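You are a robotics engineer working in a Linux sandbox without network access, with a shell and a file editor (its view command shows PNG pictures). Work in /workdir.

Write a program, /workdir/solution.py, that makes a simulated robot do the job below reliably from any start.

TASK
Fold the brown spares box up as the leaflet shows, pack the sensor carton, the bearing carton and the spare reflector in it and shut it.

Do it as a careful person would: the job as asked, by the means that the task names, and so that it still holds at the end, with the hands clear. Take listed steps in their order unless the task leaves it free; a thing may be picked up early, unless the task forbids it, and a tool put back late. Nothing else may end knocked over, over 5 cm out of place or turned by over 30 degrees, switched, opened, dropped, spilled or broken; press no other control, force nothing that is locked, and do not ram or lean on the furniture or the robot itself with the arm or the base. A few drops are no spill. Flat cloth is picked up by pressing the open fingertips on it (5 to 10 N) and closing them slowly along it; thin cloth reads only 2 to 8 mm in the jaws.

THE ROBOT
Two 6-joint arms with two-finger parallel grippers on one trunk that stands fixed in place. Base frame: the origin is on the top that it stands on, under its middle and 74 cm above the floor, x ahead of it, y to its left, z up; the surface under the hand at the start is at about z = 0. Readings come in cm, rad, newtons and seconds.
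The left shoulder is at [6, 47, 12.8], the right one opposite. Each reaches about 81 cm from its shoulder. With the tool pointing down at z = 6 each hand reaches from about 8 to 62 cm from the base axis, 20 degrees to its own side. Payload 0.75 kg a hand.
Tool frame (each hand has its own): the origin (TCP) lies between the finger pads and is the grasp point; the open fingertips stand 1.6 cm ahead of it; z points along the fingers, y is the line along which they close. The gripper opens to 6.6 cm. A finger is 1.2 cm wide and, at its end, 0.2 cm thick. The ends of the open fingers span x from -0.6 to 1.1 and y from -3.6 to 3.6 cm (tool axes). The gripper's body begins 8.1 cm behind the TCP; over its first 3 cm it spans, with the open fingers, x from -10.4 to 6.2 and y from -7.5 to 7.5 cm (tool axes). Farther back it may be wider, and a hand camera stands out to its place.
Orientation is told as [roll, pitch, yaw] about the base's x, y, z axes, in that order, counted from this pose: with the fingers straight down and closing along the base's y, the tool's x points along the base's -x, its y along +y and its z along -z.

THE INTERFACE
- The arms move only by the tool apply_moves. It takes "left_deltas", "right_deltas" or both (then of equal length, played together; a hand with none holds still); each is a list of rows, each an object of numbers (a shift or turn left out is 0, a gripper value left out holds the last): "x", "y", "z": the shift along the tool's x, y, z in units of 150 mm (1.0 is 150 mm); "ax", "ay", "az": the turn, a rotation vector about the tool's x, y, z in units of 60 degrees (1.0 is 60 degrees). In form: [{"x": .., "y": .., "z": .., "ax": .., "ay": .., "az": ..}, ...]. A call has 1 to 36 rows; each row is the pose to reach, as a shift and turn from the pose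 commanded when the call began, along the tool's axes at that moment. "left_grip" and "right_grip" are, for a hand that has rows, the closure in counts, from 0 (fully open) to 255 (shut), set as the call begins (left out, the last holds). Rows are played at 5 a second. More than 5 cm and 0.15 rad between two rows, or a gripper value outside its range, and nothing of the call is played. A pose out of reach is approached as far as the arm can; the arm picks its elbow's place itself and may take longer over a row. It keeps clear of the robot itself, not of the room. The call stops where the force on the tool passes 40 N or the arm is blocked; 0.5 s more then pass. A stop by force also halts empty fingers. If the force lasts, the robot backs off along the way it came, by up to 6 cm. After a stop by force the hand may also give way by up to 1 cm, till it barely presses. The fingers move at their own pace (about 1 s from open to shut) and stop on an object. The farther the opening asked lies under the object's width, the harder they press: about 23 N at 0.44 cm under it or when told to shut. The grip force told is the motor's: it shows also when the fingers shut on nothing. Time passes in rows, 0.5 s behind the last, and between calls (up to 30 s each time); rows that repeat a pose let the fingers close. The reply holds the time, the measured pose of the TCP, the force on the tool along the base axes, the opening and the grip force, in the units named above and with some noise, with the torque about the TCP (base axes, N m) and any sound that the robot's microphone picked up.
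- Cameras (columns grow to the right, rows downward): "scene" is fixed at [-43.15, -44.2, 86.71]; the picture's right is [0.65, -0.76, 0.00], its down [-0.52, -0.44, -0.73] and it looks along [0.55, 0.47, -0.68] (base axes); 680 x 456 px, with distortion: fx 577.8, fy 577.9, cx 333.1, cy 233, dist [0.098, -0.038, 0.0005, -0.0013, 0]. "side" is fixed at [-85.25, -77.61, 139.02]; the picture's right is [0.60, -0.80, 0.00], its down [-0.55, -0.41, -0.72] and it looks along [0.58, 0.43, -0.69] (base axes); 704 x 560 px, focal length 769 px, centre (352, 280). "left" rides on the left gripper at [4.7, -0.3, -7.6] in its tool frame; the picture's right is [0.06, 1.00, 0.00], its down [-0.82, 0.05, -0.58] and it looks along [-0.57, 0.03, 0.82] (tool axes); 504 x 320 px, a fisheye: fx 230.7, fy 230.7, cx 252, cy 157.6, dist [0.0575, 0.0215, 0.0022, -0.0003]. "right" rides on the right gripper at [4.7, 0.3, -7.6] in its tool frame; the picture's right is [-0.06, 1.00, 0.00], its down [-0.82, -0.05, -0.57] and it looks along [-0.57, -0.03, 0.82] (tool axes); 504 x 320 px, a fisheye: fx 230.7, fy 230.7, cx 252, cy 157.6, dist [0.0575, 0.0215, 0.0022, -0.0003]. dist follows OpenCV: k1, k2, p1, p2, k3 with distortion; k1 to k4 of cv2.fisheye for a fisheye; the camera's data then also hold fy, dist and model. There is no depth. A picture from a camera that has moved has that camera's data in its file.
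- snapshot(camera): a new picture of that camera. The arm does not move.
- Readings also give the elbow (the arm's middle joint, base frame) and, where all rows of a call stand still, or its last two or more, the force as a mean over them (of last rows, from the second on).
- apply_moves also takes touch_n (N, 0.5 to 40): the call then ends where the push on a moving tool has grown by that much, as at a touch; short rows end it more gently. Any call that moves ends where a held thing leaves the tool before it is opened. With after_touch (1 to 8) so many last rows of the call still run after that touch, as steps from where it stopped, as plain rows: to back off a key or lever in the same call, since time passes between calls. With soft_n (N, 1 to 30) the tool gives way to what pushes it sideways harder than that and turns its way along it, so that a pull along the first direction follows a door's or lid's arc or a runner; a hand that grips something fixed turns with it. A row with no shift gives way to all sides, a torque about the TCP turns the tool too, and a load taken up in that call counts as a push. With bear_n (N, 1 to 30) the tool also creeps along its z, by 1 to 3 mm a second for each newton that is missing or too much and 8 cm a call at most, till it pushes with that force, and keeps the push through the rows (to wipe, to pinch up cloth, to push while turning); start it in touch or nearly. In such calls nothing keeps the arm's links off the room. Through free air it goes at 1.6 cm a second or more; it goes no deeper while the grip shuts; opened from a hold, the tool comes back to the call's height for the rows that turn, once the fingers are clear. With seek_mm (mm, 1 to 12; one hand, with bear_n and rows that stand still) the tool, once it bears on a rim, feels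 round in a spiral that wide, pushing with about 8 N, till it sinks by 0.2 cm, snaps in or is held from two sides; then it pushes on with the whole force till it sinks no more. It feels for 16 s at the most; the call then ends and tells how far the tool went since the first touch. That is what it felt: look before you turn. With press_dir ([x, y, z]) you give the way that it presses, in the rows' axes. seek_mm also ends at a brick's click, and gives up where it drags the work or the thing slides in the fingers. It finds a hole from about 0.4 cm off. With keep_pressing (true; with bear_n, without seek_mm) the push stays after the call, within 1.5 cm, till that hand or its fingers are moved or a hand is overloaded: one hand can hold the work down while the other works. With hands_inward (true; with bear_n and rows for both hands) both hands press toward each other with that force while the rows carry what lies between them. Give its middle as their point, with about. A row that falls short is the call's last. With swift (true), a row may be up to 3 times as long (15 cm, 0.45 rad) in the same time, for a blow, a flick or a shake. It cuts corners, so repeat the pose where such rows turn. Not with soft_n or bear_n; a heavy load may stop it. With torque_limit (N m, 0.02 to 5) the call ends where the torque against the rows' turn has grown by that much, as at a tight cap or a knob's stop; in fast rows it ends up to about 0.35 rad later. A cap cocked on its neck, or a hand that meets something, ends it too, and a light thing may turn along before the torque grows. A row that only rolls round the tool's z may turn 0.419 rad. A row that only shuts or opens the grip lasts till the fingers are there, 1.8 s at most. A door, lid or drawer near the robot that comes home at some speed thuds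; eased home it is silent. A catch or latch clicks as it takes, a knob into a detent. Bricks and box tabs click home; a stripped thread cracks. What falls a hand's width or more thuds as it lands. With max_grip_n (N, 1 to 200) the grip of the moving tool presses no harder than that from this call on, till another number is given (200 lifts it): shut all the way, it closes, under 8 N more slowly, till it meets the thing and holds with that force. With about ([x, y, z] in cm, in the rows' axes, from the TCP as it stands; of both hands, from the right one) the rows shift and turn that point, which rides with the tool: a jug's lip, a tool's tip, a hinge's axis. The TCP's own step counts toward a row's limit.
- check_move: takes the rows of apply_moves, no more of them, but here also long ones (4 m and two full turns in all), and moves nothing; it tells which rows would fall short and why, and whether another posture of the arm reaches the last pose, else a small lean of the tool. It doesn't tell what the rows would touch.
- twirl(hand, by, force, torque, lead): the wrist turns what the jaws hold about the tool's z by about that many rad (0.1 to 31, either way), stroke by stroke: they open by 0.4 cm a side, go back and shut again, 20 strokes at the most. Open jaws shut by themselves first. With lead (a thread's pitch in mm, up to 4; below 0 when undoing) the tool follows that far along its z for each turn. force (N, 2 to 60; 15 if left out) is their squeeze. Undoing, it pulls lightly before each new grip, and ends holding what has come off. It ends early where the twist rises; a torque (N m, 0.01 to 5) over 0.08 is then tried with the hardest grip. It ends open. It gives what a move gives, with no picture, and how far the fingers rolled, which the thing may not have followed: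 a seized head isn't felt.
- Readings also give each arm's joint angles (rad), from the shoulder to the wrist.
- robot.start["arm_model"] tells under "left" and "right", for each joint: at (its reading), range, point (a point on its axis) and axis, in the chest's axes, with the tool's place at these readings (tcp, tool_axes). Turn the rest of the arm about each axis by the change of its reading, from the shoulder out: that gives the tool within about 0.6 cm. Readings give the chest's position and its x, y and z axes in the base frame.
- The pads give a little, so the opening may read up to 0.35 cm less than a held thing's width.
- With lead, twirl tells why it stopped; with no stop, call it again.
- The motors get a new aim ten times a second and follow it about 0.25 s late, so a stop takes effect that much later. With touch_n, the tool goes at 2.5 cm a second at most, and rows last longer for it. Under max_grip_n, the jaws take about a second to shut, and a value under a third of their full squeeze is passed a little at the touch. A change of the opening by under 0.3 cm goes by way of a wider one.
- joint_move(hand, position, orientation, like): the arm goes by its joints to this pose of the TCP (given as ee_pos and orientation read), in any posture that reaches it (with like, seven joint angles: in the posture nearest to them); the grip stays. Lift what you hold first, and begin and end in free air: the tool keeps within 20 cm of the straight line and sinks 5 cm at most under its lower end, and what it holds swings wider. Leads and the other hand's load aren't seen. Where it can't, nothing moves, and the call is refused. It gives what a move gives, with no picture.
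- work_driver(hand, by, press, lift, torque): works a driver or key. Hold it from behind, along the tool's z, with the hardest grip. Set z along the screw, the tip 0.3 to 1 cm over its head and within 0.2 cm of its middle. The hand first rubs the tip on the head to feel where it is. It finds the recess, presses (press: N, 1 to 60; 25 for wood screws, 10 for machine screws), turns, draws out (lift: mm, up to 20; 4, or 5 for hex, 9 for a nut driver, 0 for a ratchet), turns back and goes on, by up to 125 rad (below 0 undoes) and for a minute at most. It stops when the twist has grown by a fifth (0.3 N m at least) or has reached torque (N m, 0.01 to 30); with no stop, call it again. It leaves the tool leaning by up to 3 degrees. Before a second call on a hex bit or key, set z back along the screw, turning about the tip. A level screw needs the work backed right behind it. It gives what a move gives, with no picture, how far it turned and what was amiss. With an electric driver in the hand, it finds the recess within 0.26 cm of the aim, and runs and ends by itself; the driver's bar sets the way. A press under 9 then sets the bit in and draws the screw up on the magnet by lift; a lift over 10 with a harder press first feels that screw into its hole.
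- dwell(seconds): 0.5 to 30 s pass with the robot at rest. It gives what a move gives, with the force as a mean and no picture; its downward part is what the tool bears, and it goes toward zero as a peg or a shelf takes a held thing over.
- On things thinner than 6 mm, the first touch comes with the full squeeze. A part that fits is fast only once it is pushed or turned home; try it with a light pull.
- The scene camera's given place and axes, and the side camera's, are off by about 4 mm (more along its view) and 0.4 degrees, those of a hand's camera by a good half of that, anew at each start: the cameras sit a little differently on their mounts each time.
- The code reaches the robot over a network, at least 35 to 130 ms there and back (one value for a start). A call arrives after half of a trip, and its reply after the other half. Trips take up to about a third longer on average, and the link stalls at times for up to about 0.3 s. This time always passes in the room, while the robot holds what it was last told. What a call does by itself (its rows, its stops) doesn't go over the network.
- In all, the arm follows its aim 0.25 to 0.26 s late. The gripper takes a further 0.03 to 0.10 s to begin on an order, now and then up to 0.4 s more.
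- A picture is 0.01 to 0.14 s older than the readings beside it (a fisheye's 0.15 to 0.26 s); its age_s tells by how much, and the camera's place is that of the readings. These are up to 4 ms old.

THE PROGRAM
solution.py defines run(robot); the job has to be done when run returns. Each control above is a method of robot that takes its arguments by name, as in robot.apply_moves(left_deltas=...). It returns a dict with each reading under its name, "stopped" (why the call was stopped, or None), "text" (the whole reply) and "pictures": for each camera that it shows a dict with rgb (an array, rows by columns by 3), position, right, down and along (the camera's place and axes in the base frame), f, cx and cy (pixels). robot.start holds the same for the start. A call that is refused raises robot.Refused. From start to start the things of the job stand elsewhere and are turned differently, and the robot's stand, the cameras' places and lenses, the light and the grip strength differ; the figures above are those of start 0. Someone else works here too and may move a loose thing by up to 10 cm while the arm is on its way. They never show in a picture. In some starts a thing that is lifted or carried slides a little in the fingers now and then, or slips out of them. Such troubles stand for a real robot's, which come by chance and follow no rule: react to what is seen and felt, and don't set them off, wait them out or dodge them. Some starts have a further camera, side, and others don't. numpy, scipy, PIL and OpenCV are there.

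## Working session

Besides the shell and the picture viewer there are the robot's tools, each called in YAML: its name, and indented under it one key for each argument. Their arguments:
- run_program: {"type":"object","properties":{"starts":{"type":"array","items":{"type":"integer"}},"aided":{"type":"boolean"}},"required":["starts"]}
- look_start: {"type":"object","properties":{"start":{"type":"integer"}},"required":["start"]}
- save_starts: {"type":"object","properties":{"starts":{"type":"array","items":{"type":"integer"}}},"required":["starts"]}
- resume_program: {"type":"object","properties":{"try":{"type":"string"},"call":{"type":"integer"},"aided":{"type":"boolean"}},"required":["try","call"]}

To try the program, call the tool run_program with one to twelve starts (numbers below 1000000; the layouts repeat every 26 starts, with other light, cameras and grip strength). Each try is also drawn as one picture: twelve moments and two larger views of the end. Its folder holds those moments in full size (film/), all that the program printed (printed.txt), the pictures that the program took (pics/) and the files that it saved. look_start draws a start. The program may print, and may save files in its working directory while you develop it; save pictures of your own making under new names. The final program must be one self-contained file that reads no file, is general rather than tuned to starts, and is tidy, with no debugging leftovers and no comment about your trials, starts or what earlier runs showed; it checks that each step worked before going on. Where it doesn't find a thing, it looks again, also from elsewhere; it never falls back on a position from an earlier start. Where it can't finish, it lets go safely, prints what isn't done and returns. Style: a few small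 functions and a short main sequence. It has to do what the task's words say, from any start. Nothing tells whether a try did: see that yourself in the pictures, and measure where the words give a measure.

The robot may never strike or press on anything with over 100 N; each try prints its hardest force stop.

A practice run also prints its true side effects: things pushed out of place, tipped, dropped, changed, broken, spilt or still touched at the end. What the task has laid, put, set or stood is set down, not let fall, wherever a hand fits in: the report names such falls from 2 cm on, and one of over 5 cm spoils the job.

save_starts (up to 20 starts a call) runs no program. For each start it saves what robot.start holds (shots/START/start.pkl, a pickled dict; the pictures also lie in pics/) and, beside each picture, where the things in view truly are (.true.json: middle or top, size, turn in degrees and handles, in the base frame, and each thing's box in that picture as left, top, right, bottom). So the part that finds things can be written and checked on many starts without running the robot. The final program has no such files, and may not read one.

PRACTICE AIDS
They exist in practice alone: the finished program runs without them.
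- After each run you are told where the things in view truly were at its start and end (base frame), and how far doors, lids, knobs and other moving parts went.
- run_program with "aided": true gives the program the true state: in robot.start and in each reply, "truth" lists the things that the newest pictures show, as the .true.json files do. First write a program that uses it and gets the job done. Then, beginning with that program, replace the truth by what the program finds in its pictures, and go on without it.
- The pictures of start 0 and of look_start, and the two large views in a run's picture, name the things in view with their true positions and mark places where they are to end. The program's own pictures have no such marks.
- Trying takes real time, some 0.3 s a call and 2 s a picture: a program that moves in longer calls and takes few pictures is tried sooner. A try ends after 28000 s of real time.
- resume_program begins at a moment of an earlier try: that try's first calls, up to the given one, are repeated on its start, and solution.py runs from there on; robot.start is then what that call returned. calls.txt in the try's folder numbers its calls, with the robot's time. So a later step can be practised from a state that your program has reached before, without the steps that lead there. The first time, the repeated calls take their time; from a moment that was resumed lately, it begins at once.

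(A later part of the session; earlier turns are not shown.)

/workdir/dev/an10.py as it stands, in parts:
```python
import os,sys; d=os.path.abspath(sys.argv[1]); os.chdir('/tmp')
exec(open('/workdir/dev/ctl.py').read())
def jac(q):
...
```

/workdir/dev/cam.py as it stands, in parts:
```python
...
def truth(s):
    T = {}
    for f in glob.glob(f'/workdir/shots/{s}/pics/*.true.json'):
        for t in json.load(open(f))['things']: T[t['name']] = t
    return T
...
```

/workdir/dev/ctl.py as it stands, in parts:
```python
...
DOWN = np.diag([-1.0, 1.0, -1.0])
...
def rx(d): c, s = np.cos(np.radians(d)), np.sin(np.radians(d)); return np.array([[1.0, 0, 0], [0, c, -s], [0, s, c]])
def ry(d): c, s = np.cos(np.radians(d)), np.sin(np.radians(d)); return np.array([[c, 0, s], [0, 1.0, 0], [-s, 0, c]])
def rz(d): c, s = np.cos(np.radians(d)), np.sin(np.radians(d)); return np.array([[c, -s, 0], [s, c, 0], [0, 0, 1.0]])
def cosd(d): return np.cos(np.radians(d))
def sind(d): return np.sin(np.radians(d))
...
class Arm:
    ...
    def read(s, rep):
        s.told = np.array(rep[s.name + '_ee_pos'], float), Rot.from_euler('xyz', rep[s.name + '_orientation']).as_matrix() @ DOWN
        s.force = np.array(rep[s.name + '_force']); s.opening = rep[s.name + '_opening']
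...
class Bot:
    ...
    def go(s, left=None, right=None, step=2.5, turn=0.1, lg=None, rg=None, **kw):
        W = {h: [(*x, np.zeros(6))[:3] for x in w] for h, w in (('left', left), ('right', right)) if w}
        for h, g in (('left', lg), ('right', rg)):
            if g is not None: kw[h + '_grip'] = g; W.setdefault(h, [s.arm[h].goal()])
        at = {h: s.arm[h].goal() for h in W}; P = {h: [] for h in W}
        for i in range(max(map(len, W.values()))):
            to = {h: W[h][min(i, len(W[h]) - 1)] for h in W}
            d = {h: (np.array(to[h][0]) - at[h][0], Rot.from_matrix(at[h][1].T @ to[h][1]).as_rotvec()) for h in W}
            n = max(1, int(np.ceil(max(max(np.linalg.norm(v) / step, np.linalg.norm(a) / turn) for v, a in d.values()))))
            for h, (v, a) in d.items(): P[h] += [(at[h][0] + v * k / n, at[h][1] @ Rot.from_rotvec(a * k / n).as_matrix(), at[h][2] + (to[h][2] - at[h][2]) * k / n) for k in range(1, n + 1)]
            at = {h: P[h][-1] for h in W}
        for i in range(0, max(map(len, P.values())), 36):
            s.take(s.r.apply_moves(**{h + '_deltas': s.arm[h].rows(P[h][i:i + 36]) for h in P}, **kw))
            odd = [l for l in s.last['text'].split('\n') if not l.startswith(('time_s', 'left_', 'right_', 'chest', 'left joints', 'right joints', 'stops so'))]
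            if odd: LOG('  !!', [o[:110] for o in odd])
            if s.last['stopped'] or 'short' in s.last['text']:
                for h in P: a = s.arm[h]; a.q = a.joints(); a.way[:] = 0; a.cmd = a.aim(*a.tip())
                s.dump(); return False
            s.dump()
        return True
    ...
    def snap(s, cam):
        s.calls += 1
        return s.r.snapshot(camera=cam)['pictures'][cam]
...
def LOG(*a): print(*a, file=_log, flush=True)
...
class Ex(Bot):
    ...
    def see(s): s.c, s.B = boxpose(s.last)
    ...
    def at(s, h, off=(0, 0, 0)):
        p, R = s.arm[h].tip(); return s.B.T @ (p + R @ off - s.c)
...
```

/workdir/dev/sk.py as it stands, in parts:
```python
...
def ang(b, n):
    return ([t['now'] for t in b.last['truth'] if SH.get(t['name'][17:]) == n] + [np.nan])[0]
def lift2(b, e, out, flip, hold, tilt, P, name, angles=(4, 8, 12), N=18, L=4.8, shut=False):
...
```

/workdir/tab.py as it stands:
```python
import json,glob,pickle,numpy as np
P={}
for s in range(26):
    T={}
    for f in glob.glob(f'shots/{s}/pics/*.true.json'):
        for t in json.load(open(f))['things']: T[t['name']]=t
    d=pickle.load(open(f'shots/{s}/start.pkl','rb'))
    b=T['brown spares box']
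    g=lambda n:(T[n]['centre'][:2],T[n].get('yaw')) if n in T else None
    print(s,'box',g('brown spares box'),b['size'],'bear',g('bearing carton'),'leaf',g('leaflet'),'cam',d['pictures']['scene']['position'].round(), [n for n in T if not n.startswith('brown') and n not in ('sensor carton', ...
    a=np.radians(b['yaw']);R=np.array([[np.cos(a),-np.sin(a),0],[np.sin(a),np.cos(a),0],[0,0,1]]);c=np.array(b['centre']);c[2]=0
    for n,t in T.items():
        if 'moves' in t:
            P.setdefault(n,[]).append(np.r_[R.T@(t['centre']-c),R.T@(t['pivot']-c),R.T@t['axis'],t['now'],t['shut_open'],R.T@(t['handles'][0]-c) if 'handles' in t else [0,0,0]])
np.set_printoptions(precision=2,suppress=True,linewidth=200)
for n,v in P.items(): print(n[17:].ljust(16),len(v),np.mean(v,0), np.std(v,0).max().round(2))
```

```bash
cd /workdir && ls dev runs && cat dev/sk.py dev/e9.py dev/mk.py dev/cam.py dev/trk0.py dev/mont.py
```

```text
dev:
an10.py
an3.py
an4.py
an5.py
an6.py
an7.py
an8.py
an9.py
cam.py
ctl.py
e1.py
e2.py
e3.py
e4.py
e5.py
e6.py
e7.py
e8.py
e9.py
kin.py
lib0.py
mk.py
mont.py
sk.py
stack.py
trk0.py

runs:
003_start0
004_start0
005_start0
005_start24
006_start0
007_start0
008_start0
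009_start0
010_start0
011_start0
012_start0
013_start0
def drag(b, to, yaw):
    T = b.T; b.see()
    b.go(right=[T([0, -4, 8], rz(90)), T([0, -4, 1.3], rz(90))], rg=0)
    b.go(right=[T([0, -4, .3], rz(90), F=(0, 0, -4))], step=.4); b.log('right', 'drag')
    d = np.r_[to, 0] - b.c; b.c, b.B = np.r_[to, 0.], rz(yaw); d = b.B.T @ d / np.linalg.norm(d)
    b.go(right=[T([0, -4, .3], rz(90), F=d * 2 + (0, 0, -6))], step=.7, turn=.03); b.log('right', 'dragged')
    b.go(right=[T([0, -4, 5], rz(90))]); b.see()
def pinch(b, h, e, out, flip, grip=6, N=12, A=30, turn=.07):
    # e: point on the edge, out: direction (deg) of the outward normal
    T = b.T; b.see(); O = rz(out); n = O[:, 0]; e = np.r_[e, 0.]; Z = np.array([0, 0, 1.])
    f = np.array((0, flip * 3.3, 0)); Rr = lambda a: O @ ry(3.0 - a) @ rz(90 * flip); F = (0, 0, -N); arm = b.arm[h]
    go = lambda w, g=None, **k: b.go(**{h: w, h[0] + 'g': g}, **k)
    go([T(e + 1.1 * n + 8 * Z, Rr(-7), -f), T(e + 1.1 * n + 1.2 * Z, Rr(-7), -f)], 0)
    go([T(e + 1.1 * n, Rr(-7), -f, (0, 0, -1))], step=.4); z = b.at(h, -f)[2]
    go([T(e - .6 * n + z * Z, Rr(-7), -f, -n), T(e - .6 * n + z * Z, Rr(0), -f, -n)], step=.4, turn=.04); b.log(h, 'seat', -f); p = b.at(h, f); p[2] = z + .3
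    go([T(p, Rr(-1), f, F)] * 2); b.log(h, 'press', f)
    go([arm.goal()] * 3, 255, max_grip_n=grip); b.log(h, arm.opening, f); f = np.array((0, flip * arm.opening / 2, 0)); p = b.at(h, f); p[2] = z + .3
    go([T(p, Rr(a), f, F) for a in np.linspace(0, A, 6)[1:]], turn=turn); b.log(h, arm.opening, f)
    p = b.at(h); go([T(p + Z * .6, Rr(A))]); go([T(p + Z * 8, Rr(A))]); go([T(p + Z * 9, Rr(0))], 0); b.log(h, 'off')
Z = np.array([0, 0, 1.])
def ang(b, n):
    return ([t['now'] for t in b.last['truth'] if SH.get(t['name'][17:]) == n] + [np.nan])[0]
def lift2(b, e, out, flip, hold, tilt, P, name, angles=(4, 8, 12), N=18, L=4.8, shut=False):
    T = b.T; b.see(); O = rz(out); n = O[:, 0]; e = np.r_[e, 0.]
    f = -np.array((0, flip * (-.2 if shut else 3.3), 0)); Rr = O @ ry(tilt) @ rz(90 * flip); RL = rx(-30) @ rz(-90); hold = np.r_[hold, .3]
    b.go(right=[T(e + 1.1 * n + 1.2 * Z, Rr, f)], left=[T(hold + Z, RL)], rg=255 * shut, lg=255)
    b.go(right=[T(e + 1.1 * n + .2 * sind(tilt) * Z, Rr, f, (0, 0, -1))], left=[T(hold, RL, F=(0, 0, -6))], step=.4); z = b.at('right', f)[2]; hold = b.at('left')
    b.go(right=[T(e + z * Z, Rr, f, -2 * n)], left=[T(hold, RL, F=(0, 0, -N))], step=.3)
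    b.go(right=[T(e + z * Z, Rr, f, -P * n * k) for k in (.5, .75, 1)], left=[T(hold, RL, F=P * n * k - N * Z) for k in (.5, .75, 1)], step=.3); p = b.at('right', f)
    out = [f'{name} tilt {tilt} P {P} shut {shut} dz {p[2] - z:.2f} F {np.round(b.B.T @ b.R.force)} L {np.round(b.B.T @ b.L.force)} dh {(b.at("left") - hold)[:2]}']; a0 = 0
    for a in angles:
        d = lambda a: n * cosd(a) + Z * sind(a); aa = np.linspace(a0, a, 4)[1:]; a0 = a
        b.go(right=[T(p + L * (d(a) - n), Rr, f, -P * d(a) + min(a / 10, 1.5) * d(a + 90)) for a in aa], left=[T(hold, RL, F=P * n * cosd(a) - N * Z) for a in aa], step=.3)
        out.append(f'{a}:{ang(b, name):.0f}')
    p = b.at('right', f)
    b.go(right=[T(p + n, Rr, f), T(e + 1.5 * n + 3 * Z, Rr, f)], left=[T(hold, RL, F=-5 * Z), T(hold + Z, RL)], step=1); LOG(b.calls, *out, 'rest', ang(b, name))
def run(robot):
    b = Ex(robot); T = b.T
    b.go(right=[T([-8, -8, 15], rz(90))], left=[([22, 25, 20], rz(-70) @ DOWN), T([3, -5, 4], rx(-30) @ rz(-90))])
    for tilt, P, shut in ((55, 8, 0), (55, 5, 0), (55, 12, 0), (40, 8, 0), (40, 12, 0), (25, 8, 0), (25, 12, 0), (10, 5, 0), (10, 8, 0), (10, 12, 0), (30, 10, 1), (15, 10, 1)):
        lift2(b, [-13.45, -5], 180, -1, [3, -5], tilt, P, 'S-', shut=shut)
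import sys,pickle
res=None
if len(sys.argv)>2:
    f=open(f'/workdir/runs/{sys.argv[2]}/dat.pkl','rb')
    while True:
        try: d=pickle.load(f)
        except EOFError: break
        if d[0]<=int(sys.argv[3]): res=pickle.dumps((int(sys.argv[3]),)+tuple(d[1:]))
open('/workdir/solution.py','w').write(f'RESUME={res!r}\n'+''.join(open(f'/workdir/dev/{n}.py').read() for n in ['ctl']+sys.argv[1].split(',')))
import numpy as np, cv2, json, glob, pickle
def project(c, P):
    P = np.asarray(P, float) - c['position']
    x, y, z = P @ np.array(c['right']), P @ np.array(c['down']), P @ np.array(c['along'])
    d = c.get('dist')
    if c.get('model') == 'fisheye':
        r = np.hypot(x, y) + 1e-9; t = np.arctan2(r, z); t2 = t * t
        k = t * (1 + t2 * (d[0] + t2 * (d[1] + t2 * (d[2] + t2 * d[3])))) / r
        u, v = x * k, y * k
    else:
        u, v = x / z, y / z
        if d is not None:
            r2 = u * u + v * v; k = 1 + r2 * (d[0] + r2 * (d[1] + r2 * d[4]))
            u, v = u * k + 2 * d[2] * u * v + d[3] * (r2 + 2 * u * u), v * k + d[2] * (r2 + 2 * v * v) + 2 * d[3] * u * v
    return np.stack([c['cx'] + c['f'] * u, c['cy'] + c.get('fy', c['f']) * v], -1)
def truth(s):
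    T = {}
    for f in glob.glob(f'/workdir/shots/{s}/pics/*.true.json'):
        for t in json.load(open(f))['things']: T[t['name']] = t
    return T
def start(s): return pickle.load(open(f'/workdir/shots/{s}/start.pkl', 'rb'))
import sys; sys.path.insert(0,'/workdir/dev')
from cam import *
from scipy.optimize import least_squares
exec(open('/workdir/dev/lib0.py').read()); exec(open('/workdir/dev/kin.py').read())
HALF=[(0,18.35),(3.1,18.35),(3.3,18.6),(6.3,18.6),(6.5,18.35),(8.15,18.35),(8.4,13.65),None,(8.95,13.8),(12.2,13.8),(13.3,11.8),(13.3,7.8),None,(13.45,7.8),(13.45,-7.8),None,(13.3,-7.8),(13.3,-11.3),(12.2,-13.2),(8.95,-13.2),None,(8.3,-13.45),(9.3,-13.85),(10.3,-14.9),(11.3,-16.4),(12.17,-18),(12.17,-26.1),(8.25,-27.65),None,(7.7,-28.3),(6.5,-32.25),(0,-32.25)]
def outline(step=0.5):
    P,N=[],[]
    for a,b in zip(HALF[:-1],HALF[1:]):
        if a is None or b is None: continue
        a,b=np.array(a),np.array(b);L=np.linalg.norm(b-a);n=int((L-0.4)/step)
        for k in range(n):
            p=a+(b-a)*(0.2+(L-.4)*(k+.5)/n)/L; d=(b-a)/L
            for s in (1,-1): P.append([s*p[0],p[1],0.3]); N.append([-s*d[1],d[0],0])
    return np.array(P),np.array(N)
def sample(img,uv):
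    uv=uv.astype(np.float32); return cv2.remap(img,uv[...,0],uv[...,1],cv2.INTER_LINEAR,borderValue=0)
def moved(c,x,about):
    R=Rot.from_rotvec(x[3:]).as_matrix(); d=dict(c)
    d['position']=about+x[:3]+R@(c['position']-about)
    for k in ('right','down','along'): d[k]=R@c[k]
    return d
def edges(c,img,P,N,rng):
    uv=project(c,P); T=np.cross(N,[0,0,1.]); t=project(c,P+.1*T)-uv; n=np.c_[t[:,1],-t[:,0]]; n/=np.linalg.norm(n,axis=1)[:,None]
    n*=np.sign(((project(c,P+.1*N)-uv)*n).sum(1))[:,None]
    s=np.arange(-rng-4,rng+4.1,.5); pr=sample(img,uv[:,None]+s[None,:,None]*n[:,None])
    f=(pr[...,0]-pr[...,1])/(pr.sum(2)+30); g=(pr[...,0]-pr[...,2])/(pr.sum(2)+30)
    sc=(f[:,4:-12]-f[:,12:-4])*((f[:,:-16]>0.0)&(g[:,:-16]>0.04)&(f[:,16:]<-0.025))
    k=sc.argmax(1); i=np.arange(len(k)); ok=sc[i,k]>0.03
    w=pr[i[:,None],k[:,None]+np.arange(17)]; d=w[:,0]-w[:,-1]
    a=((w-w[:,-1:])*d[:,None]).sum(2)/((d*d).sum(1)[:,None]+1e-6)
    fw=f[i[:,None],k[:,None]+np.arange(17)]; a=(fw-fw[:,-1:])/(fw[:,:1]-fw[:,-1:]+1e-9)
    off=s[k]+(a.clip(0,1).sum(1)-.5)*.5
    return ok,uv+off[:,None]*n,n
def fit(c,o,B,about,x=None):
    P,N=outline(); P=o+P@B.T; N=N@B.T; P[((c['position']-P)*N).sum(1)>0,2]=0.0
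    img=c['rgb'].astype(np.float32); x=np.zeros(6) if x is None else x
    for rng in (35,15,6,3):
        ok,m,n=edges(moved(c,x,about),img,P,N,rng)
        f=lambda x:np.r_[((project(moved(c,x,about),P[ok])-m[ok])*n[ok]).sum(1),x[:3]*.5,x[3:]*5]
        r=least_squares(f,x,loss='cauchy',f_scale=max(.6,rng/6)); x=r.x
    C=np.linalg.inv(r.jac.T@r.jac)
    return x,ok.sum(),np.median(np.abs(r.fun)),np.sqrt(np.diag(C))
import sys
from PIL import Image, ImageDraw
def mont(out, files, cols, w):
    ims=[Image.open(f).convert('RGB') for f in files]
    h=max(int(i.height*w/i.width) for i in ims)
    W=Image.new('RGB',(w*cols,h*((len(ims)+cols-1)//cols)))
    for k,(i,f) in enumerate(zip(ims,files)):
        j=i.resize((w,int(i.height*w/i.width)),Image.LANCZOS); ImageDraw.Draw(j).text((3,3),f.split('/')[-1],fill=(255,255,0))
        W.paste(j,(k%cols*w,k//cols*h))
    W.save(out)
if __name__=='__main__':
    mont(sys.argv[1],sys.argv[4:],int(sys.argv[2]),int(sys.argv[3]))
```

View /workdir/start0/pics/000_scene.png

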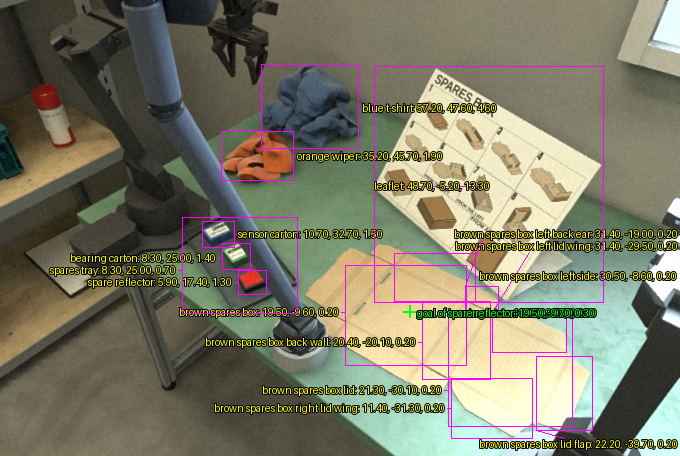

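```bash
cd /workdir && ls pics runs/003_start0 runs/003_start0/pics runs/013_start0 && cat runs/013_start0/log.txt && python tab.py | head -40; python -c "
import json,glob
import sys; sys.path.insert(0,'dev')
from cam import *
T=truth(0)
for k,v in T.items(): print({a:b for a,b in v.items() if a!='box'})
"
```

```text
pics:
blank.png
blank2.png
leaf.png
m.png
m1.png
z0.png

runs/003_start0:
10_left.pkl
11_right.pkl
12_scene.pkl
1_right.pkl
2_right.pkl
3_right.pkl
4_right.pkl
5_right.pkl
6_right.pkl
7_right.pkl
8_left.pkl
9_left.pkl
calls.txt
film
film.png
pics
printed.txt
solution.py

runs/003_start0/pics:
000_left.json
000_left.png
000_right.json
000_right.png
000_scene.json
000_scene.png
000_side.json
000_side.png
002_right.json
002_right.png
005_right.json
005_right.png
007_right.json
007_right.png
009_right.json
009_right.png
012_right.json
012_right.png
014_right.json
014_right.png
016_right.json
016_right.png
019_left.json
019_left.png
021_left.json
021_left.png
024_left.json
024_left.png
025_right.json
025_right.png
026_scene.json
026_scene.png

runs/013_start0:
calls.txt
dat.pkl
film
film.png
log.txt
pics
printed.txt
solution.py
9 S- tilt 55 P 8 shut 0 dz -0.03 F [-12.  -0.   0.] L [12. -6. 22.] dh [0.04 0.06] 4:4 8:5 12:9 rest 0.8
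0 box ([19.5, -9.6], -175.0) [17.3, 16.3, 0.3] bear ([8.3, 25.0], -14.0) leaf ([48.7, -5.2], -106.0) cam [-43. -44.  87.] []
1 box ([10.5, -16.2], 169.0) [17.3, 16.3, 0.3] bear ([5.8, 22.7], 2.0) leaf ([43.3, -7.2], -98.0) cam [-40.  65.  74.] []
2 box ([19.4, -12.6], -166.0) [17.3, 16.3, 0.3] bear ([16.7, 21.6], 100.0) leaf ([47.3, -12.2], -83.0) cam [-20.  53.  75.] []
3 box ([12.8, -22.0], 171.0) [17.3, 16.3, 0.3] bear ([14.1, 24.0], 176.0) leaf ([48.3, -19.1], -86.0) cam [-33.   3. 143.] []
4 box ([13.9, -18.1], -169.0) [17.3, 16.3, 0.3] bear ([34.0, 13.0], 110.0) leaf ([49.0, -21.3], -89.0) cam [-28.  39.  71.] []
5 box ([20.8, -12.3], -170.0) [17.3, 16.3, 0.3] bear ([9.6, 23.6], 178.0) leaf ([47.1, -11.3], -79.0) cam [-48.  68. 112.] []
6 box ([11.3, -23.0], -144.0) [17.3, 16.3, 0.3] bear ([26.0, 12.3], 109.0) leaf ([50.0, -22.7], -80.0) cam [-26.  49.  62.] []
7 box ([7.3, -16.9], 167.0) [17.3, 16.3, 0.3] bear ([17.8, 14.9], -80.0) leaf ([47.4, -14.0], -100.0) cam [-21.  40.  78.] []
8 box ([11.3, -17.6], 148.0) [17.3, 16.3, 0.3] bear ([19.6, 15.7], -84.0) leaf ([46.9, -22.7], -96.0) cam [-20.  39.  81.] []
9 box ([17.3, -22.3], -175.0) [17.3, 16.3, 0.3] bear ([26.7, 12.4], -91.0) leaf ([48.7, -24.8], -94.0) cam [-36.  44. 107.] []
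10 box ([13.4, -18.6], -155.0) [17.3, 16.3, 0.3] bear ([20.9, 21.1], 179.0) leaf ([48.2, -16.0], -74.0) cam [-37.  37.  78.] []
11 box ([13.7, -15.3], 174.0) [17.3, 16.3, 0.3] bear ([22.6, 15.2], 113.0) leaf ([48.0, -24.8], -106.0) cam [-6. 44. 79.] []
12 box ([12.9, -14.2], -179.0) [17.3, 16.3, 0.3] bear ([13.8, 21.1], -78.0) leaf ([44.0, -13.6], -81.0) cam [-30.  38.  98.] []
13 box ([7.9, -15.1], -178.0) [17.3, 16.3, 0.3] bear ([24.5, 16.0], 109.0) leaf ([48.2, -26.8], -74.0) cam [-26.  21.  90.] []
14 box ([12.0, -19.4], 166.0) [17.3, 16.3, 0.3] bear ([25.7, 13.6], -87.0) leaf ([49.9, -19.0], -93.0) cam [-5. 37. 82.] []
15 box ([15.8, -18.7], -177.0) [17.3, 16.3, 0.3] bear ([12.0, 21.0], 1.0) leaf ([48.2, -18.6], -82.0) cam [-29.  36.  97.] []
16 box ([15.7, 1.9], 179.0) [17.3, 16.3, 0.3] bear ([33.6, 28.8], 78.0) leaf ([48.7, -7.1], -79.0) cam [-23.  51.  76.] []
17 box ([10.3, -19.7], 172.0) [17.3, 16.3, 0.3] bear ([17.0, 14.9], 93.0) leaf ([47.4, -16.3], -103.0) cam [-14.  58.  66.] []
18 box ([17.6, -16.5], 154.0) [17.3, 16.3, 0.3] bear ([27.4, 16.6], -81.0) leaf ([47.0, -27.9], -92.0) cam [-20.  49.  66.] []
19 box ([17.9, -19.7], 142.0) [17.3, 16.3, 0.3] bear ([15.2, 16.5], 8.0) leaf ([48.2, -20.0], -88.0) cam [-38.  75. 146.] []
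20 box ([15.2, -18.1], -174.0) [17.3, 16.3, 0.3] bear ([14.7, 14.7], -96.0) leaf ([49.0, -14.8], -94.0) cam [-34.  44.  68.] []
21 box ([16.1, -13.6], -178.0) [17.3, 16.3, 0.3] bear ([17.8, 22.4], 81.0) leaf ([49.9, -12.4], -94.0) cam [-21.  63.  61.] []
22 box ([16.8, -16.8], 151.0) [17.3, 16.3, 0.3] bear ([20.7, 18.3], -177.0) leaf ([48.0, -8.1], -93.0) cam [-21.  48.  74.] []
23 box ([18.3, -20.4], 145.0) [17.3, 16.3, 0.3] bear ([12.8, 23.4], -178.0) leaf ([49.4, -24.5], -89.0) cam [-32.  57.  65.] []
24 box ([16.3, -11.5], 178.0) [17.3, 16.3, 0.3] bear ([13.2, 25.7], 88.0) leaf ([49.7, -12.0], -94.0) cam [-28.  56.  87.] []
25 box ([22.7, -13.7], 179.0) [17.3, 16.3, 0.3] bear ([15.9, 16.3], -88.0) leaf ([48.3, -22.6], -100.0) cam [-22.  46.  77.] []
lid flap         4 [ 0.03 30.21  0.2   0.02 28.24  0.2   1.    0.    0.    0.   90.    0.    0.01 31.43  0.2 ] 0.19
left lid wing    17 [-10.06  20.9    0.2   -8.22  20.62   0.2   -0.     1.     0.     0.    90.     0.   -11.42  22.03   0.2 ] 0.13
lid              5 [ 0.02 20.59  0.2  -0.   12.94  0.2   1.    0.    0.    0.   90.    0.    0.    0.    0.  ] 0.1
left back ear    25 [-11.03  10.52   0.2  -11.11   7.81   0.2    1.    -0.     0.     0.    90.     0.   -10.07  12.56   0.2 ] 0.09
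right lid wing   3 [10.1  20.88  0.2   8.27 20.58  0.2  -0.   -1.    0.    0.   90.    0.   11.49 21.98  0.2 ] 0.11
back wall        20 [-0.   10.57  0.2   0.01  8.15  0.2   1.    0.    0.    0.   90.    0.    0.    0.    0.  ] 0.06
left side        26 [-11.05  -0.02   0.2   -8.64  -0.01   0.2   -0.     1.     0.     0.    90.     0.     0.     0.     0.  ] 0.07
left front ear   22 [-11.04 -10.76   0.2  -11.12  -7.83   0.2   -1.    -0.     0.     0.    90.     0.   -10.06 -13.02   0.2 ] 0.09
front wall       22 [  0.02 -10.58   0.2    0.01  -8.15   0.2   -1.    -0.     0.     0.    90.     0.     0.     0.     0.  ] 0.07
wall top         22 [  0.01 -13.31   0.2    0.02 -12.95   0.2   -1.    -0.     0.     0.    90.     0.     0.     0.     0.  ] 0.08
inner wall       21 [  0.01 -16.01   0.2    0.01 -13.64   0.2   -1.    -0.     0.     0.    90.     0.     0.01 -17.58   0.2 ] 0.11
right front ear  10 [ 11.06 -10.74   0.2   11.16  -7.8    0.2   -1.    -0.     0.     0.    90.     0.    10.64 -13.04   0.2 ] 0.08
right side       4 [11.08 -0.    0.2   8.65  0.02  0.2   0.   -1.    0.    0.   90.    0.    0.    0.    0.  ] 0.04
right back ear   1 [11.08 10.43  0.2  11.2   7.67  0.2   1.   -0.    0.    0.   90.    0.   10.72 12.43  0.2 ] 0.0
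{'name': 'brown spares box', 'centre': [19.5, -9.6, 0.2], 'size': [17.3, 16.3, 0.3], 'yaw': -175.0, 'tilt': 0, 'foot_top_z': [0.0, 0.3]}
{'name': 'sensor carton', 'centre': [10.7, 32.7, 1.5], 'size': [7.0, 4.0, 2.2], 'yaw': -14.0, 'tilt': 0, 'foot_top_z': [0.4, 2.6]}
{'name': 'brown spares box inside', 'top': [19.5, -9.7, 0.3], 'size': [14.6, 12.6], 'yaw': -175.0}
{'name': 'bearing carton', 'centre': [8.3, 25.0, 1.4], 'size': [4.6, 4.6, 2.0], 'yaw': -14.0, 'tilt': 0, 'foot_top_z': [0.4, 2.4]}
{'name': 'spare reflector', 'centre': [5.9, 17.4, 1.3], 'size': [6.0, 4.0, 1.8], 'yaw': -21.0, 'tilt': 0, 'foot_top_z': [0.4, 2.2]}
{'name': 'orange wiper', 'centre': [35.2, 45.7, 1.9], 'corners': [[25.3, 43.6, 2.6], [37.8, 37.1, 2.0], [45.1, 55.6, 0.1], [26.5, 51.3, 0.1]], 'top_z': 8.3, 'own_corners': [[25.3, 43.6, 2.6], [26.5, 51.3, 0.1], [45.1, 55.6, 0.1], [32.3, 41.2, 1.0]], 'lies_open': 0.28}
{'name': 'brown spares box lid flap', 'centre': [22.2, -39.7, 0.2], 'handles': [[22.3, -40.9, 0.2]], 'moves': 'turns', 'axis': [-1.0, -0.09, 0.0], 'pivot': [22.0, -37.7, 0.2], 'now': 0.0, 'shut_open': [90.0, 0.0]}
{'name': 'brown spares box left lid wing', 'centre': [31.4, -29.5, 0.2], 'handles': [[32.8, -30.5, 0.2]], 'moves': 'turns', 'axis': [0.09, -1.0, 0.0], 'pivot': [29.5, -29.4, 0.2], 'now': 0.0, 'shut_open': [90.0, 0.0]}
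{'name': 'blue t-shirt', 'centre': [57.2, 47.6, 4.6], 'corners': [[49.1, 38.1, 0.5], [61.7, 35.8, 1.0], [65.9, 56.2, 6.8], [47.6, 57.8, 1.5]], 'top_z': 14.1, 'own_corners': [[47.3, 51.9, 0.2], [50.5, 50.0, 0.1], [47.5, 43.6, 3.1], [47.5, 45.1, 0.4]], 'lies_open': 0.13, 'neck': [63.0, 45.4, 7.9]}
{'name': 'brown spares box lid', 'centre': [21.3, -30.1, 0.2], 'moves': 'turns', 'axis': [-1.0, -0.09, 0.0], 'pivot': [20.7, -22.5, 0.2], 'now': 0.0, 'shut_open': [90.0, 0.0]}
{'name': 'brown spares box left back ear', 'centre': [31.4, -19.0, 0.2], 'handles': [[30.7, -21.2, 0.2]], 'moves': 'turns', 'axis': [-1.0, -0.09, 0.0], 'pivot': [31.3, -16.4, 0.2], 'now': 0.0, 'shut_open': [90.0, 0.0]}
{'name': 'brown spares box right lid wing', 'centre': [11.4, -31.3, 0.2], 'handles': [[10.1, -32.5, 0.2]], 'moves': 'turns', 'axis': [-0.09, 1.0, 0.0], 'pivot': [13.2, -30.8, 0.2], 'now': 0.0, 'shut_open': [90.0, 0.0]}
{'name': 'brown spares box back wall', 'centre': [20.4, -20.1, 0.2], 'moves': 'turns', 'axis': [-1.0, -0.09, 0.0], 'pivot': [20.2, -17.7, 0.2], 'now': -0.0, 'shut_open': [90.0, 0.0]}
{'name': 'spares tray', 'centre': [8.3, 25.0, 0.7], 'size': [14.0, 26.0, 1.4], 'yaw': -17.0, 'tilt': 0, 'foot_top_z': [0.0, 1.4]}
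{'name': 'brown spares box left side', 'centre': [30.5, -8.6, 0.2], 'moves': 'turns', 'axis': [0.09, -1.0, 0.0], 'pivot': [28.1, -8.8, 0.2], 'now': 0.0, 'shut_open': [90.0, 0.0]}
{'name': 'leaflet', 'centre': [48.7, -5.2, 13.3], 'size': [42.0, 19.3, 26.5], 'yaw': -106.0, 'tilt': 0, 'foot_top_z': [0.0, 26.5]}
```

View /workdir/pics/leaf.png

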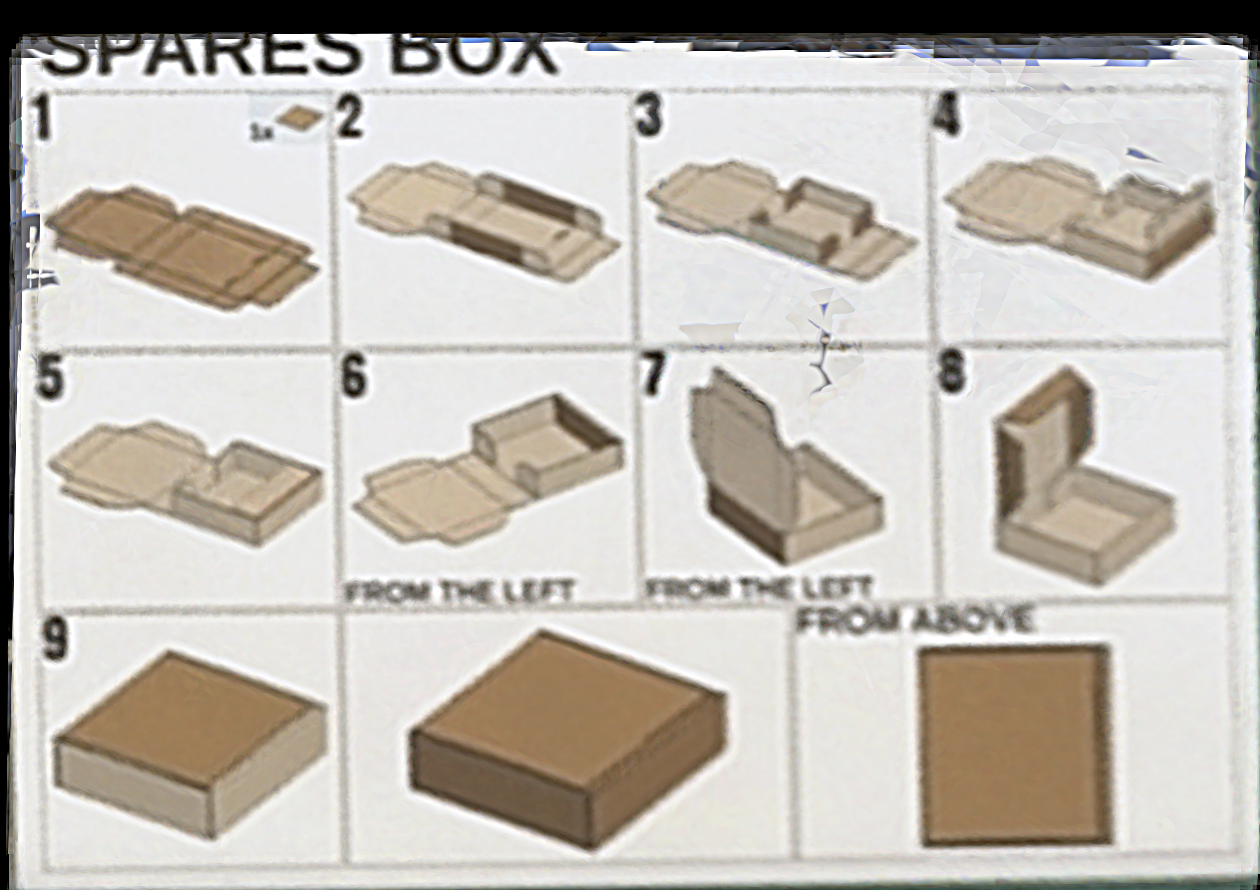

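View /workdir/runs/013_start0/film.png

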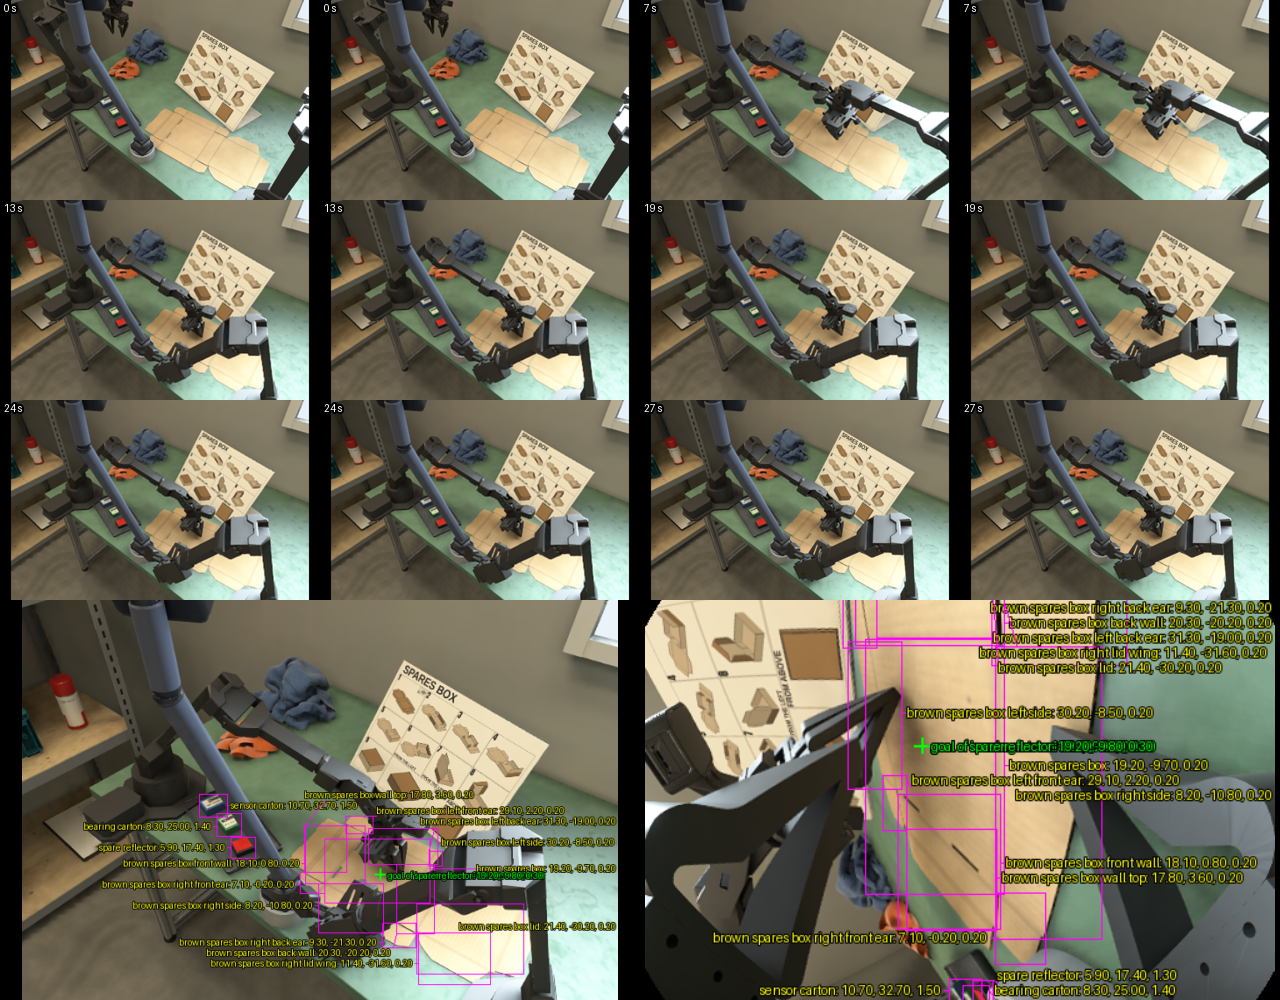

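```bash
cd /workdir && python - <<'E'
s=open('dev/ctl.py').read()
s=s.replace("n = max(1, int(np.ceil(max(max(np.linalg.norm(v) / step, np.linalg.norm(a) / turn) for v, a in d.values()))))",
"n = max(1, int(np.ceil(max(max(np.linalg.norm(v) / step, np.linalg.norm(a) / turn, np.linalg.norm(to[h][2] - at[h][2]) / 3) for h, (v, a) in d.items()))))")
open('dev/ctl.py','w').write(s)
open('dev/e9.py','w').write('''
def run(robot):
    b = Ex(robot); T = b.T
    b.go(right=[T([-8, -8, 15], rz(90))], left=[([22, 25, 20], rz(-70) @ DOWN), T([5, -3, 4], rx(-30) @ rz(-90))])
    for tilt, P, shut in ((40, 8, 0), (25, 8, 0), (25, 5, 0), (12, 5, 0), (12, 8, 0), (12, 3, 0), (30, 8, 1), (30, 5, 1)):
        lift2(b, [-13.45, -5], 180, -1, [5, -3], tilt, P, 'S-', shut=shut)
    lift2(b, [-13.45, -5], 180, -1, [5, -3], 20, 7, 'S-', angles=(5, 10, 20, 30, 40, 50, 60))
''')
E
python dev/mk.py sk,e9
```

```text
(no output)
```

run_program:
  starts: [0]
  aided: true

```text
start 0: the program ran to its end; ended at 110 s after 77 calls; force stops 0; side effects: none; picture: runs/014_start0/film.png
truly, at the start (base frame, cm): brown spares box middle [19.5, -9.6, 0.2], turned -175.0 degrees; sensor carton middle [10.7, 32.7, 1.5], turned -14.0 degrees; brown spares box inside top [19.5, -9.7, 0.3], turned -175.0 degrees; bearing carton middle [8.3, 25.0, 1.4], turned -14.0 degrees; spare reflector middle [5.9, 17.4, 1.3], turned -21.0 degrees; orange wiper middle [35.2, 45.7, 1.9], its own corners [[25.3, 43.6, 2.6], [26.5, 51.3, 0.1], [45.1, 55.6, 0.1], [32.3, 41.2, 1.0]], 28% lying open; brown spares box lid flap middle [22.2, -39.7, 0.2], turned to 0.0 degrees (shut 90.0, open 0.0); brown spares box left lid wing middle [31.4, -29.5, 0.2], turned to 0.0 degrees (shut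 90.0, open 0.0); blue t-shirt middle [57.2, 47.6, 4.6], its own corners (two of the hem, then the upper outer ends) [[47.3, 51.9, 0.2], [50.5, 50.0, 0.1], [47.5, 43.6, 3.1], [47.5, 45.1, 0.4]], the middle of its top edge [63.0, 45.4, 7.9], 13% lying open; brown spares box lid middle [21.3, -30.1, 0.2], turned to 0.0 degrees (shut 90.0, open 0.0); brown spares box left back ear middle [31.4, -19.0, 0.2], turned to 0.0 degrees (shut 90.0, open 0.0); brown spares box right lid wing middle [11.4, -31.3, 0.2], turned to 0.0 degrees (shut 90.0, open 0.0); brown spares box back wall middle [20.4, -20.1, 0.2], turned to -0.0 degrees (shut 90.0, open 0.0); spares tray middle [8.3, 25.0, 0.7], turned -17.0 degrees; brown spares box left side middle [30.5, -8.6, 0.2], turned to 0.0 degrees (shut 90.0, open 0.0); leaflet middle [48.7, -5.2, 13.3], turned -106.0 degrees
truly, at the end (base frame, cm): brown spares box middle [17.7, -8.6, 0.2], turned -173.0 degrees; sensor carton middle [10.7, 32.7, 1.5], turned -14.0 degrees; brown spares box inside top [17.7, -8.7, 0.3], turned -173.0 degrees; bearing carton middle [8.3, 25.0, 1.4], turned -14.0 degrees; spare reflector middle [5.9, 17.4, 1.3], turned -21.0 degrees; brown spares box left side middle [28.7, -7.2, 0.2], turned to 0.3 degrees (shut 90.0, open 0.0); brown spares box right side middle [6.7, -10.0, 0.2], turned to 0.7 degrees (shut 90.0, open 0.0); brown spares box right back ear middle [8.0, -20.4, 0.2], turned to 0.3 degrees (shut 90.0, open 0.0); brown spares box back wall middle [19.0, -19.1, 0.2], turned to 0.0 degrees (shut 90.0, open 0.0); brown spares box left back ear middle [30.0, -17.6, 0.2], turned to 0.1 degrees (shut 90.0, open 0.0); brown spares box front wall middle [16.4, 1.9, 0.2], turned to 0.1 degrees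 (shut 90.0, open 0.0); brown spares box left front ear middle [27.3, 3.5, 0.2], turned to 0.3 degrees (shut 90.0, open 0.0); brown spares box wall top middle [16.0, 4.6, 0.2], turned to -0.0 degrees (shut 90.0, open 0.0); brown spares box right front ear middle [5.4, 0.7, 0.2], turned to 0.3 degrees (shut 90.0, open 0.0); brown spares box right lid wing middle [10.3, -30.6, 0.2], turned to 0.0 degrees (shut 90.0, open 0.0); brown spares box inner wall middle [15.7, 7.3, 0.2], turned to -0.0 degrees (shut 90.0, open 0.0)
truly, parts that move: brown spares box lid flap turns from 90 (shut) to 0 (open) degrees: 0 at the start, 0 to 0 on the way, 0 at the end; brown spares box left lid wing turns from 90 (shut) to 0 (open) degrees: 0 at the start, 0 to 0 on the way, 0 at the end; brown spares box lid turns from 90 (shut) to 0 (open) degrees: 0 at the start, -0.1 to 0 on the way, -0.1 at the end; brown spares box left back ear turns from 90 (shut) to 0 (open) degrees: 0 at the start, 0 to 0.1 on the way, 0.1 at the end; brown spares box right lid wing turns from 90 (shut) to 0 (open) degrees: 0 at the start, 0 to 0 on the way, 0 at the end; brown spares box back wall turns from 90 (shut) to 0 (open) degrees: -0 at the start, -0 to 0.1 on the way, 0 at the end; brown spares box left side turns from 90 (shut) to 0 (open) degrees: 0 at the start, 0 to 0.3 on the way, 0.3 at the end; brown spares box front wall turns from 90 (shut) to 0 (open) degrees: -0 at the start, -0 to 0.2 on the way, 0.1 at the end
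```

```bash
cd /workdir && cat $(ls -d runs/* | tail -1)/log.txt
```

```text
9 S- tilt 40 P 8 shut 0 dz -0.01 F [-12.   2.   3.] L [ 12. -10.  20.] dh [0.04 0.1 ] 4:0 8:0 12:0 rest 0.1
17 S- tilt 25 P 8 shut 0 dz -0.01 F [-12.   4.   4.] L [ 9. -1. 26.] dh [-0.08  0.02] 4:1 8:0 12:0 rest 0.0
25 S- tilt 25 P 5 shut 0 dz -0.02 F [-7. -1.  2.] L [ 7. -3. 27.] dh [-0.03 -0.  ] 4:0 8:0 12:0 rest 0.0
33 S- tilt 12 P 5 shut 0 dz -0.01 F [-9. -1.  6.] L [ 8. -3. 29.] dh [-0.06  0.01] 4:3 8:1 12:1 rest 1.2
41 S- tilt 12 P 8 shut 0 dz -0.02 F [-12.  -4.   5.] L [ 9. -1. 31.] dh [0.04 0.03] 4:4 8:8 12:12 rest 0.0
49 S- tilt 12 P 3 shut 0 dz -0.07 F [-7. -3.  8.] L [ 4. -6. 22.] dh [-0.08  0.11] 4:0 8:0 12:0 rest 0.4
57 S- tilt 30 P 8 shut 1 dz 0.24 F [-1.  1. -1.] L [10. -5. 28.] dh [0.04 0.01] 4:0 8:0 12:0 rest 0.0
65 S- tilt 30 P 5 shut 1 dz -0.00 F [-8.  1. -0.] L [ 7. -7. 22.] dh [0.03 0.03] 4:0 8:0 12:0 rest 0.0
77 S- tilt 20 P 7 shut False dz -0.03 F [-10.   0.   3.] L [ 9. -6. 26.] dh [0.04 0.02] 5:1 10:1 20:1 30:1 40:1 50:1 60:1 rest 0.7
```

```bash
cd /workdir && cat > dev/e10.py <<'E'
def lift3(b, e, out, flip, hold, tilt, P, N=14, shut=False, zs=(.1,.2,.3,.45,.6,.8), L=4.8, pic=False):
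    T = b.T; b.see(); O = rz(out); n = O[:, 0]; e = np.r_[e, 0.]
    f = -np.array((0, flip * (-.2 if shut else 3.3), 0)); Rr = O @ ry(tilt) @ rz(90 * flip); RL = rx(-30) @ rz(-90); hold = np.r_[hold, .3]
    b.go(right=[T(e + 1.1 * n + 1.2 * Z, Rr, f)], left=[T(hold + Z, RL)], rg=255 * shut, lg=255)
    b.go(right=[T(e + 1.1 * n + .2 * sind(tilt) * Z, Rr, f, (0, 0, -2))], left=[T(hold, RL, F=(0, 0, -6))], step=.4); z = b.at('right', f)[2]; hold = b.at('left')
    LOG(f'tilt {tilt} P {P} z {z:.2f}')
    def lg(t): LOG('   ', t, b.at('right', f) - e - z * Z, np.round(b.B.T @ b.R.force).astype(int), (b.at('left') - hold)[:2], ang(b, 'S-'))
    b.go(right=[T(e + z * Z, Rr, f, -2 * n - Z)], left=[T(hold, RL, F=(0, 0, -N))], step=.3); lg('seat')
    b.go(right=[T(e + z * Z, Rr, f, -P * n * k) for k in (.5, .75, 1)], left=[T(hold, RL, F=P * n * k - N * Z) for k in (.5, .75, 1)], step=.3); lg('push')
    if pic: b.snap('right')
    for h in zs:
        a = np.degrees(h / L); d = lambda a: n * cosd(a) + Z * sind(a)
        b.go(right=[T(e + z * Z + L * (d(a) - n), Rr, f, -P * d(a) + min(a / 10, 1.5) * d(a + 90))]); lg(h)
    if pic: b.snap('right')
    p = b.at('right', f)
    b.go(right=[T(p + n, Rr, f), T(e + 1.5 * n + 3 * Z, Rr, f)], left=[T(hold, RL, F=-5 * Z), T(hold + Z, RL)], step=1)
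def run(robot):
    b = Ex(robot); T = b.T
    b.go(right=[T([-8, -8, 15], rz(90))], left=[([22, 25, 20], rz(-70) @ DOWN), T([5, -5, 4], rx(-30) @ rz(-90))])
    for tilt, P in ((25, 8), (12, 8), (12, 4), (5, 6), (25, 4)):
        lift3(b, [-13.45, -5], 180, -1, [5, -5], tilt, P, pic=P == 8)
E
python dev/mk.py sk,e10
```

```text
(no output)
```

run_program:
  starts: [0]
  aided: true

```text
start 0: the program ran to its end; ended at 66 s after 60 calls; force stops 0; side effects: none; picture: runs/015_start0/film.png
truly, at the start (base frame, cm): brown spares box middle [19.5, -9.6, 0.2], turned -175.0 degrees; sensor carton middle [10.7, 32.7, 1.5], turned -14.0 degrees; brown spares box inside top [19.5, -9.7, 0.3], turned -175.0 degrees; bearing carton middle [8.3, 25.0, 1.4], turned -14.0 degrees; spare reflector middle [5.9, 17.4, 1.3], turned -21.0 degrees; orange wiper middle [35.2, 45.7, 1.9], its own corners [[25.3, 43.6, 2.6], [26.5, 51.3, 0.1], [45.1, 55.6, 0.1], [32.3, 41.2, 1.0]], 28% lying open; brown spares box lid flap middle [22.2, -39.7, 0.2], turned to 0.0 degrees (shut 90.0, open 0.0); brown spares box left lid wing middle [31.4, -29.5, 0.2], turned to 0.0 degrees (shut 90.0, open 0.0); blue t-shirt middle [57.2, 47.6, 4.6], its own corners (two of the hem, then the upper outer ends) [[47.3, 51.9, 0.2], [50.5, 50.0, 0.1], [47.5, 43.6, 3.1], [47.5, 45.1, 0.4]], the middle of its top edge [63.0, 45.4, 7.9], 13% lying open; brown spares box lid middle [21.3, -30.1, 0.2], turned to 0.0 degrees (shut 90.0, open 0.0); brown spares box left back ear middle [31.4, -19.0, 0.2], turned to 0.0 degrees (shut 90.0, open 0.0); brown spares box right lid wing middle [11.4, -31.3, 0.2], turned to 0.0 degrees (shut 90.0, open 0.0); brown spares box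 back wall middle [20.4, -20.1, 0.2], turned to -0.0 degrees (shut 90.0, open 0.0); spares tray middle [8.3, 25.0, 0.7], turned -17.0 degrees; brown spares box left side middle [30.5, -8.6, 0.2], turned to 0.0 degrees (shut 90.0, open 0.0); leaflet middle [48.7, -5.2, 13.3], turned -106.0 degrees
truly, at the end (base frame, cm): brown spares box middle [17.8, -9.3, 0.2], turned -173.0 degrees; sensor carton middle [10.7, 32.7, 1.5], turned -14.0 degrees; brown spares box inside top [17.8, -9.4, 0.3], turned -173.0 degrees; bearing carton middle [8.3, 25.0, 1.4], turned -14.0 degrees; spare reflector middle [5.9, 17.4, 1.3], turned -21.0 degrees; brown spares box right side middle [6.8, -10.6, 0.2], turned to 0.0 degrees (shut 90.0, open 0.0); brown spares box right back ear middle [8.1, -21.0, 0.2], turned to 0.1 degrees (shut 90.0, open 0.0); brown spares box left side middle [28.8, -8.0, 0.2], turned to 0.3 degrees (shut 90.0, open 0.0); brown spares box back wall middle [19.0, -19.8, 0.2], turned to -0.0 degrees (shut 90.0, open 0.0); brown spares box left back ear middle [30.0, -18.4, 0.2], turned to 0.2 degrees (shut 90.0, open 0.0); brown spares box front wall middle [16.6, 1.2, 0.2], turned to 0.2 degrees (shut 90.0, open 0.0); brown spares box left front ear middle [27.5, 2.7, 0.2], turned to 0.2 degrees (shut 90.0, open 0.0); brown spares box right front ear middle [5.6, 0.1, 0.2], turned to 0.2 degrees (shut 90.0, open 0.0); brown spares box right lid wing middle [10.3, -31.2, 0.2], turned to -0.0 degrees (shut 90.0, open 0.0); brown spares box lid middle [20.2, -29.8, 0.2], turned to 0.0 degrees (shut 90.0, open 0.0); brown spares box left lid wing middle [30.2, -28.9, 0.2], turned to 0.0 degrees (shut 90.0, open 0.0)
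truly, parts that move: brown spares box lid flap turns from 90 (shut) to 0 (open) degrees: 0 at the start, 0 to 0 on the way, 0 at the end; brown spares box left lid wing turns from 90 (shut) to 0 (open) degrees: 0 at the start, 0 to 0 on the way, 0 at the end; brown spares box lid turns from 90 (shut) to 0 (open) degrees: 0 at the start, -0.1 to 0 on the way, 0 at the end; brown spares box left back ear turns from 90 (shut) to 0 (open) degrees: 0 at the start, 0 to 0.2 on the way, 0.2 at the end; brown spares box right lid wing turns from 90 (shut) to 0 (open) degrees: 0 at the start, 0 to 0 on the way, -0 at the end; brown spares box back wall turns from 90 (shut) to 0 (open) degrees: -0 at the start, -0 to 0.1 on the way, -0 at the end; brown spares box left side turns from 90 (shut) to 0 (open) degrees: 0 at the start, 0 to 0.3 on the way, 0.3 at the end; brown spares box front wall turns from 90 (shut) to 0 (open) degrees: -0 at the start, -0 to 0.7 on the way, 0.2 at the end
```

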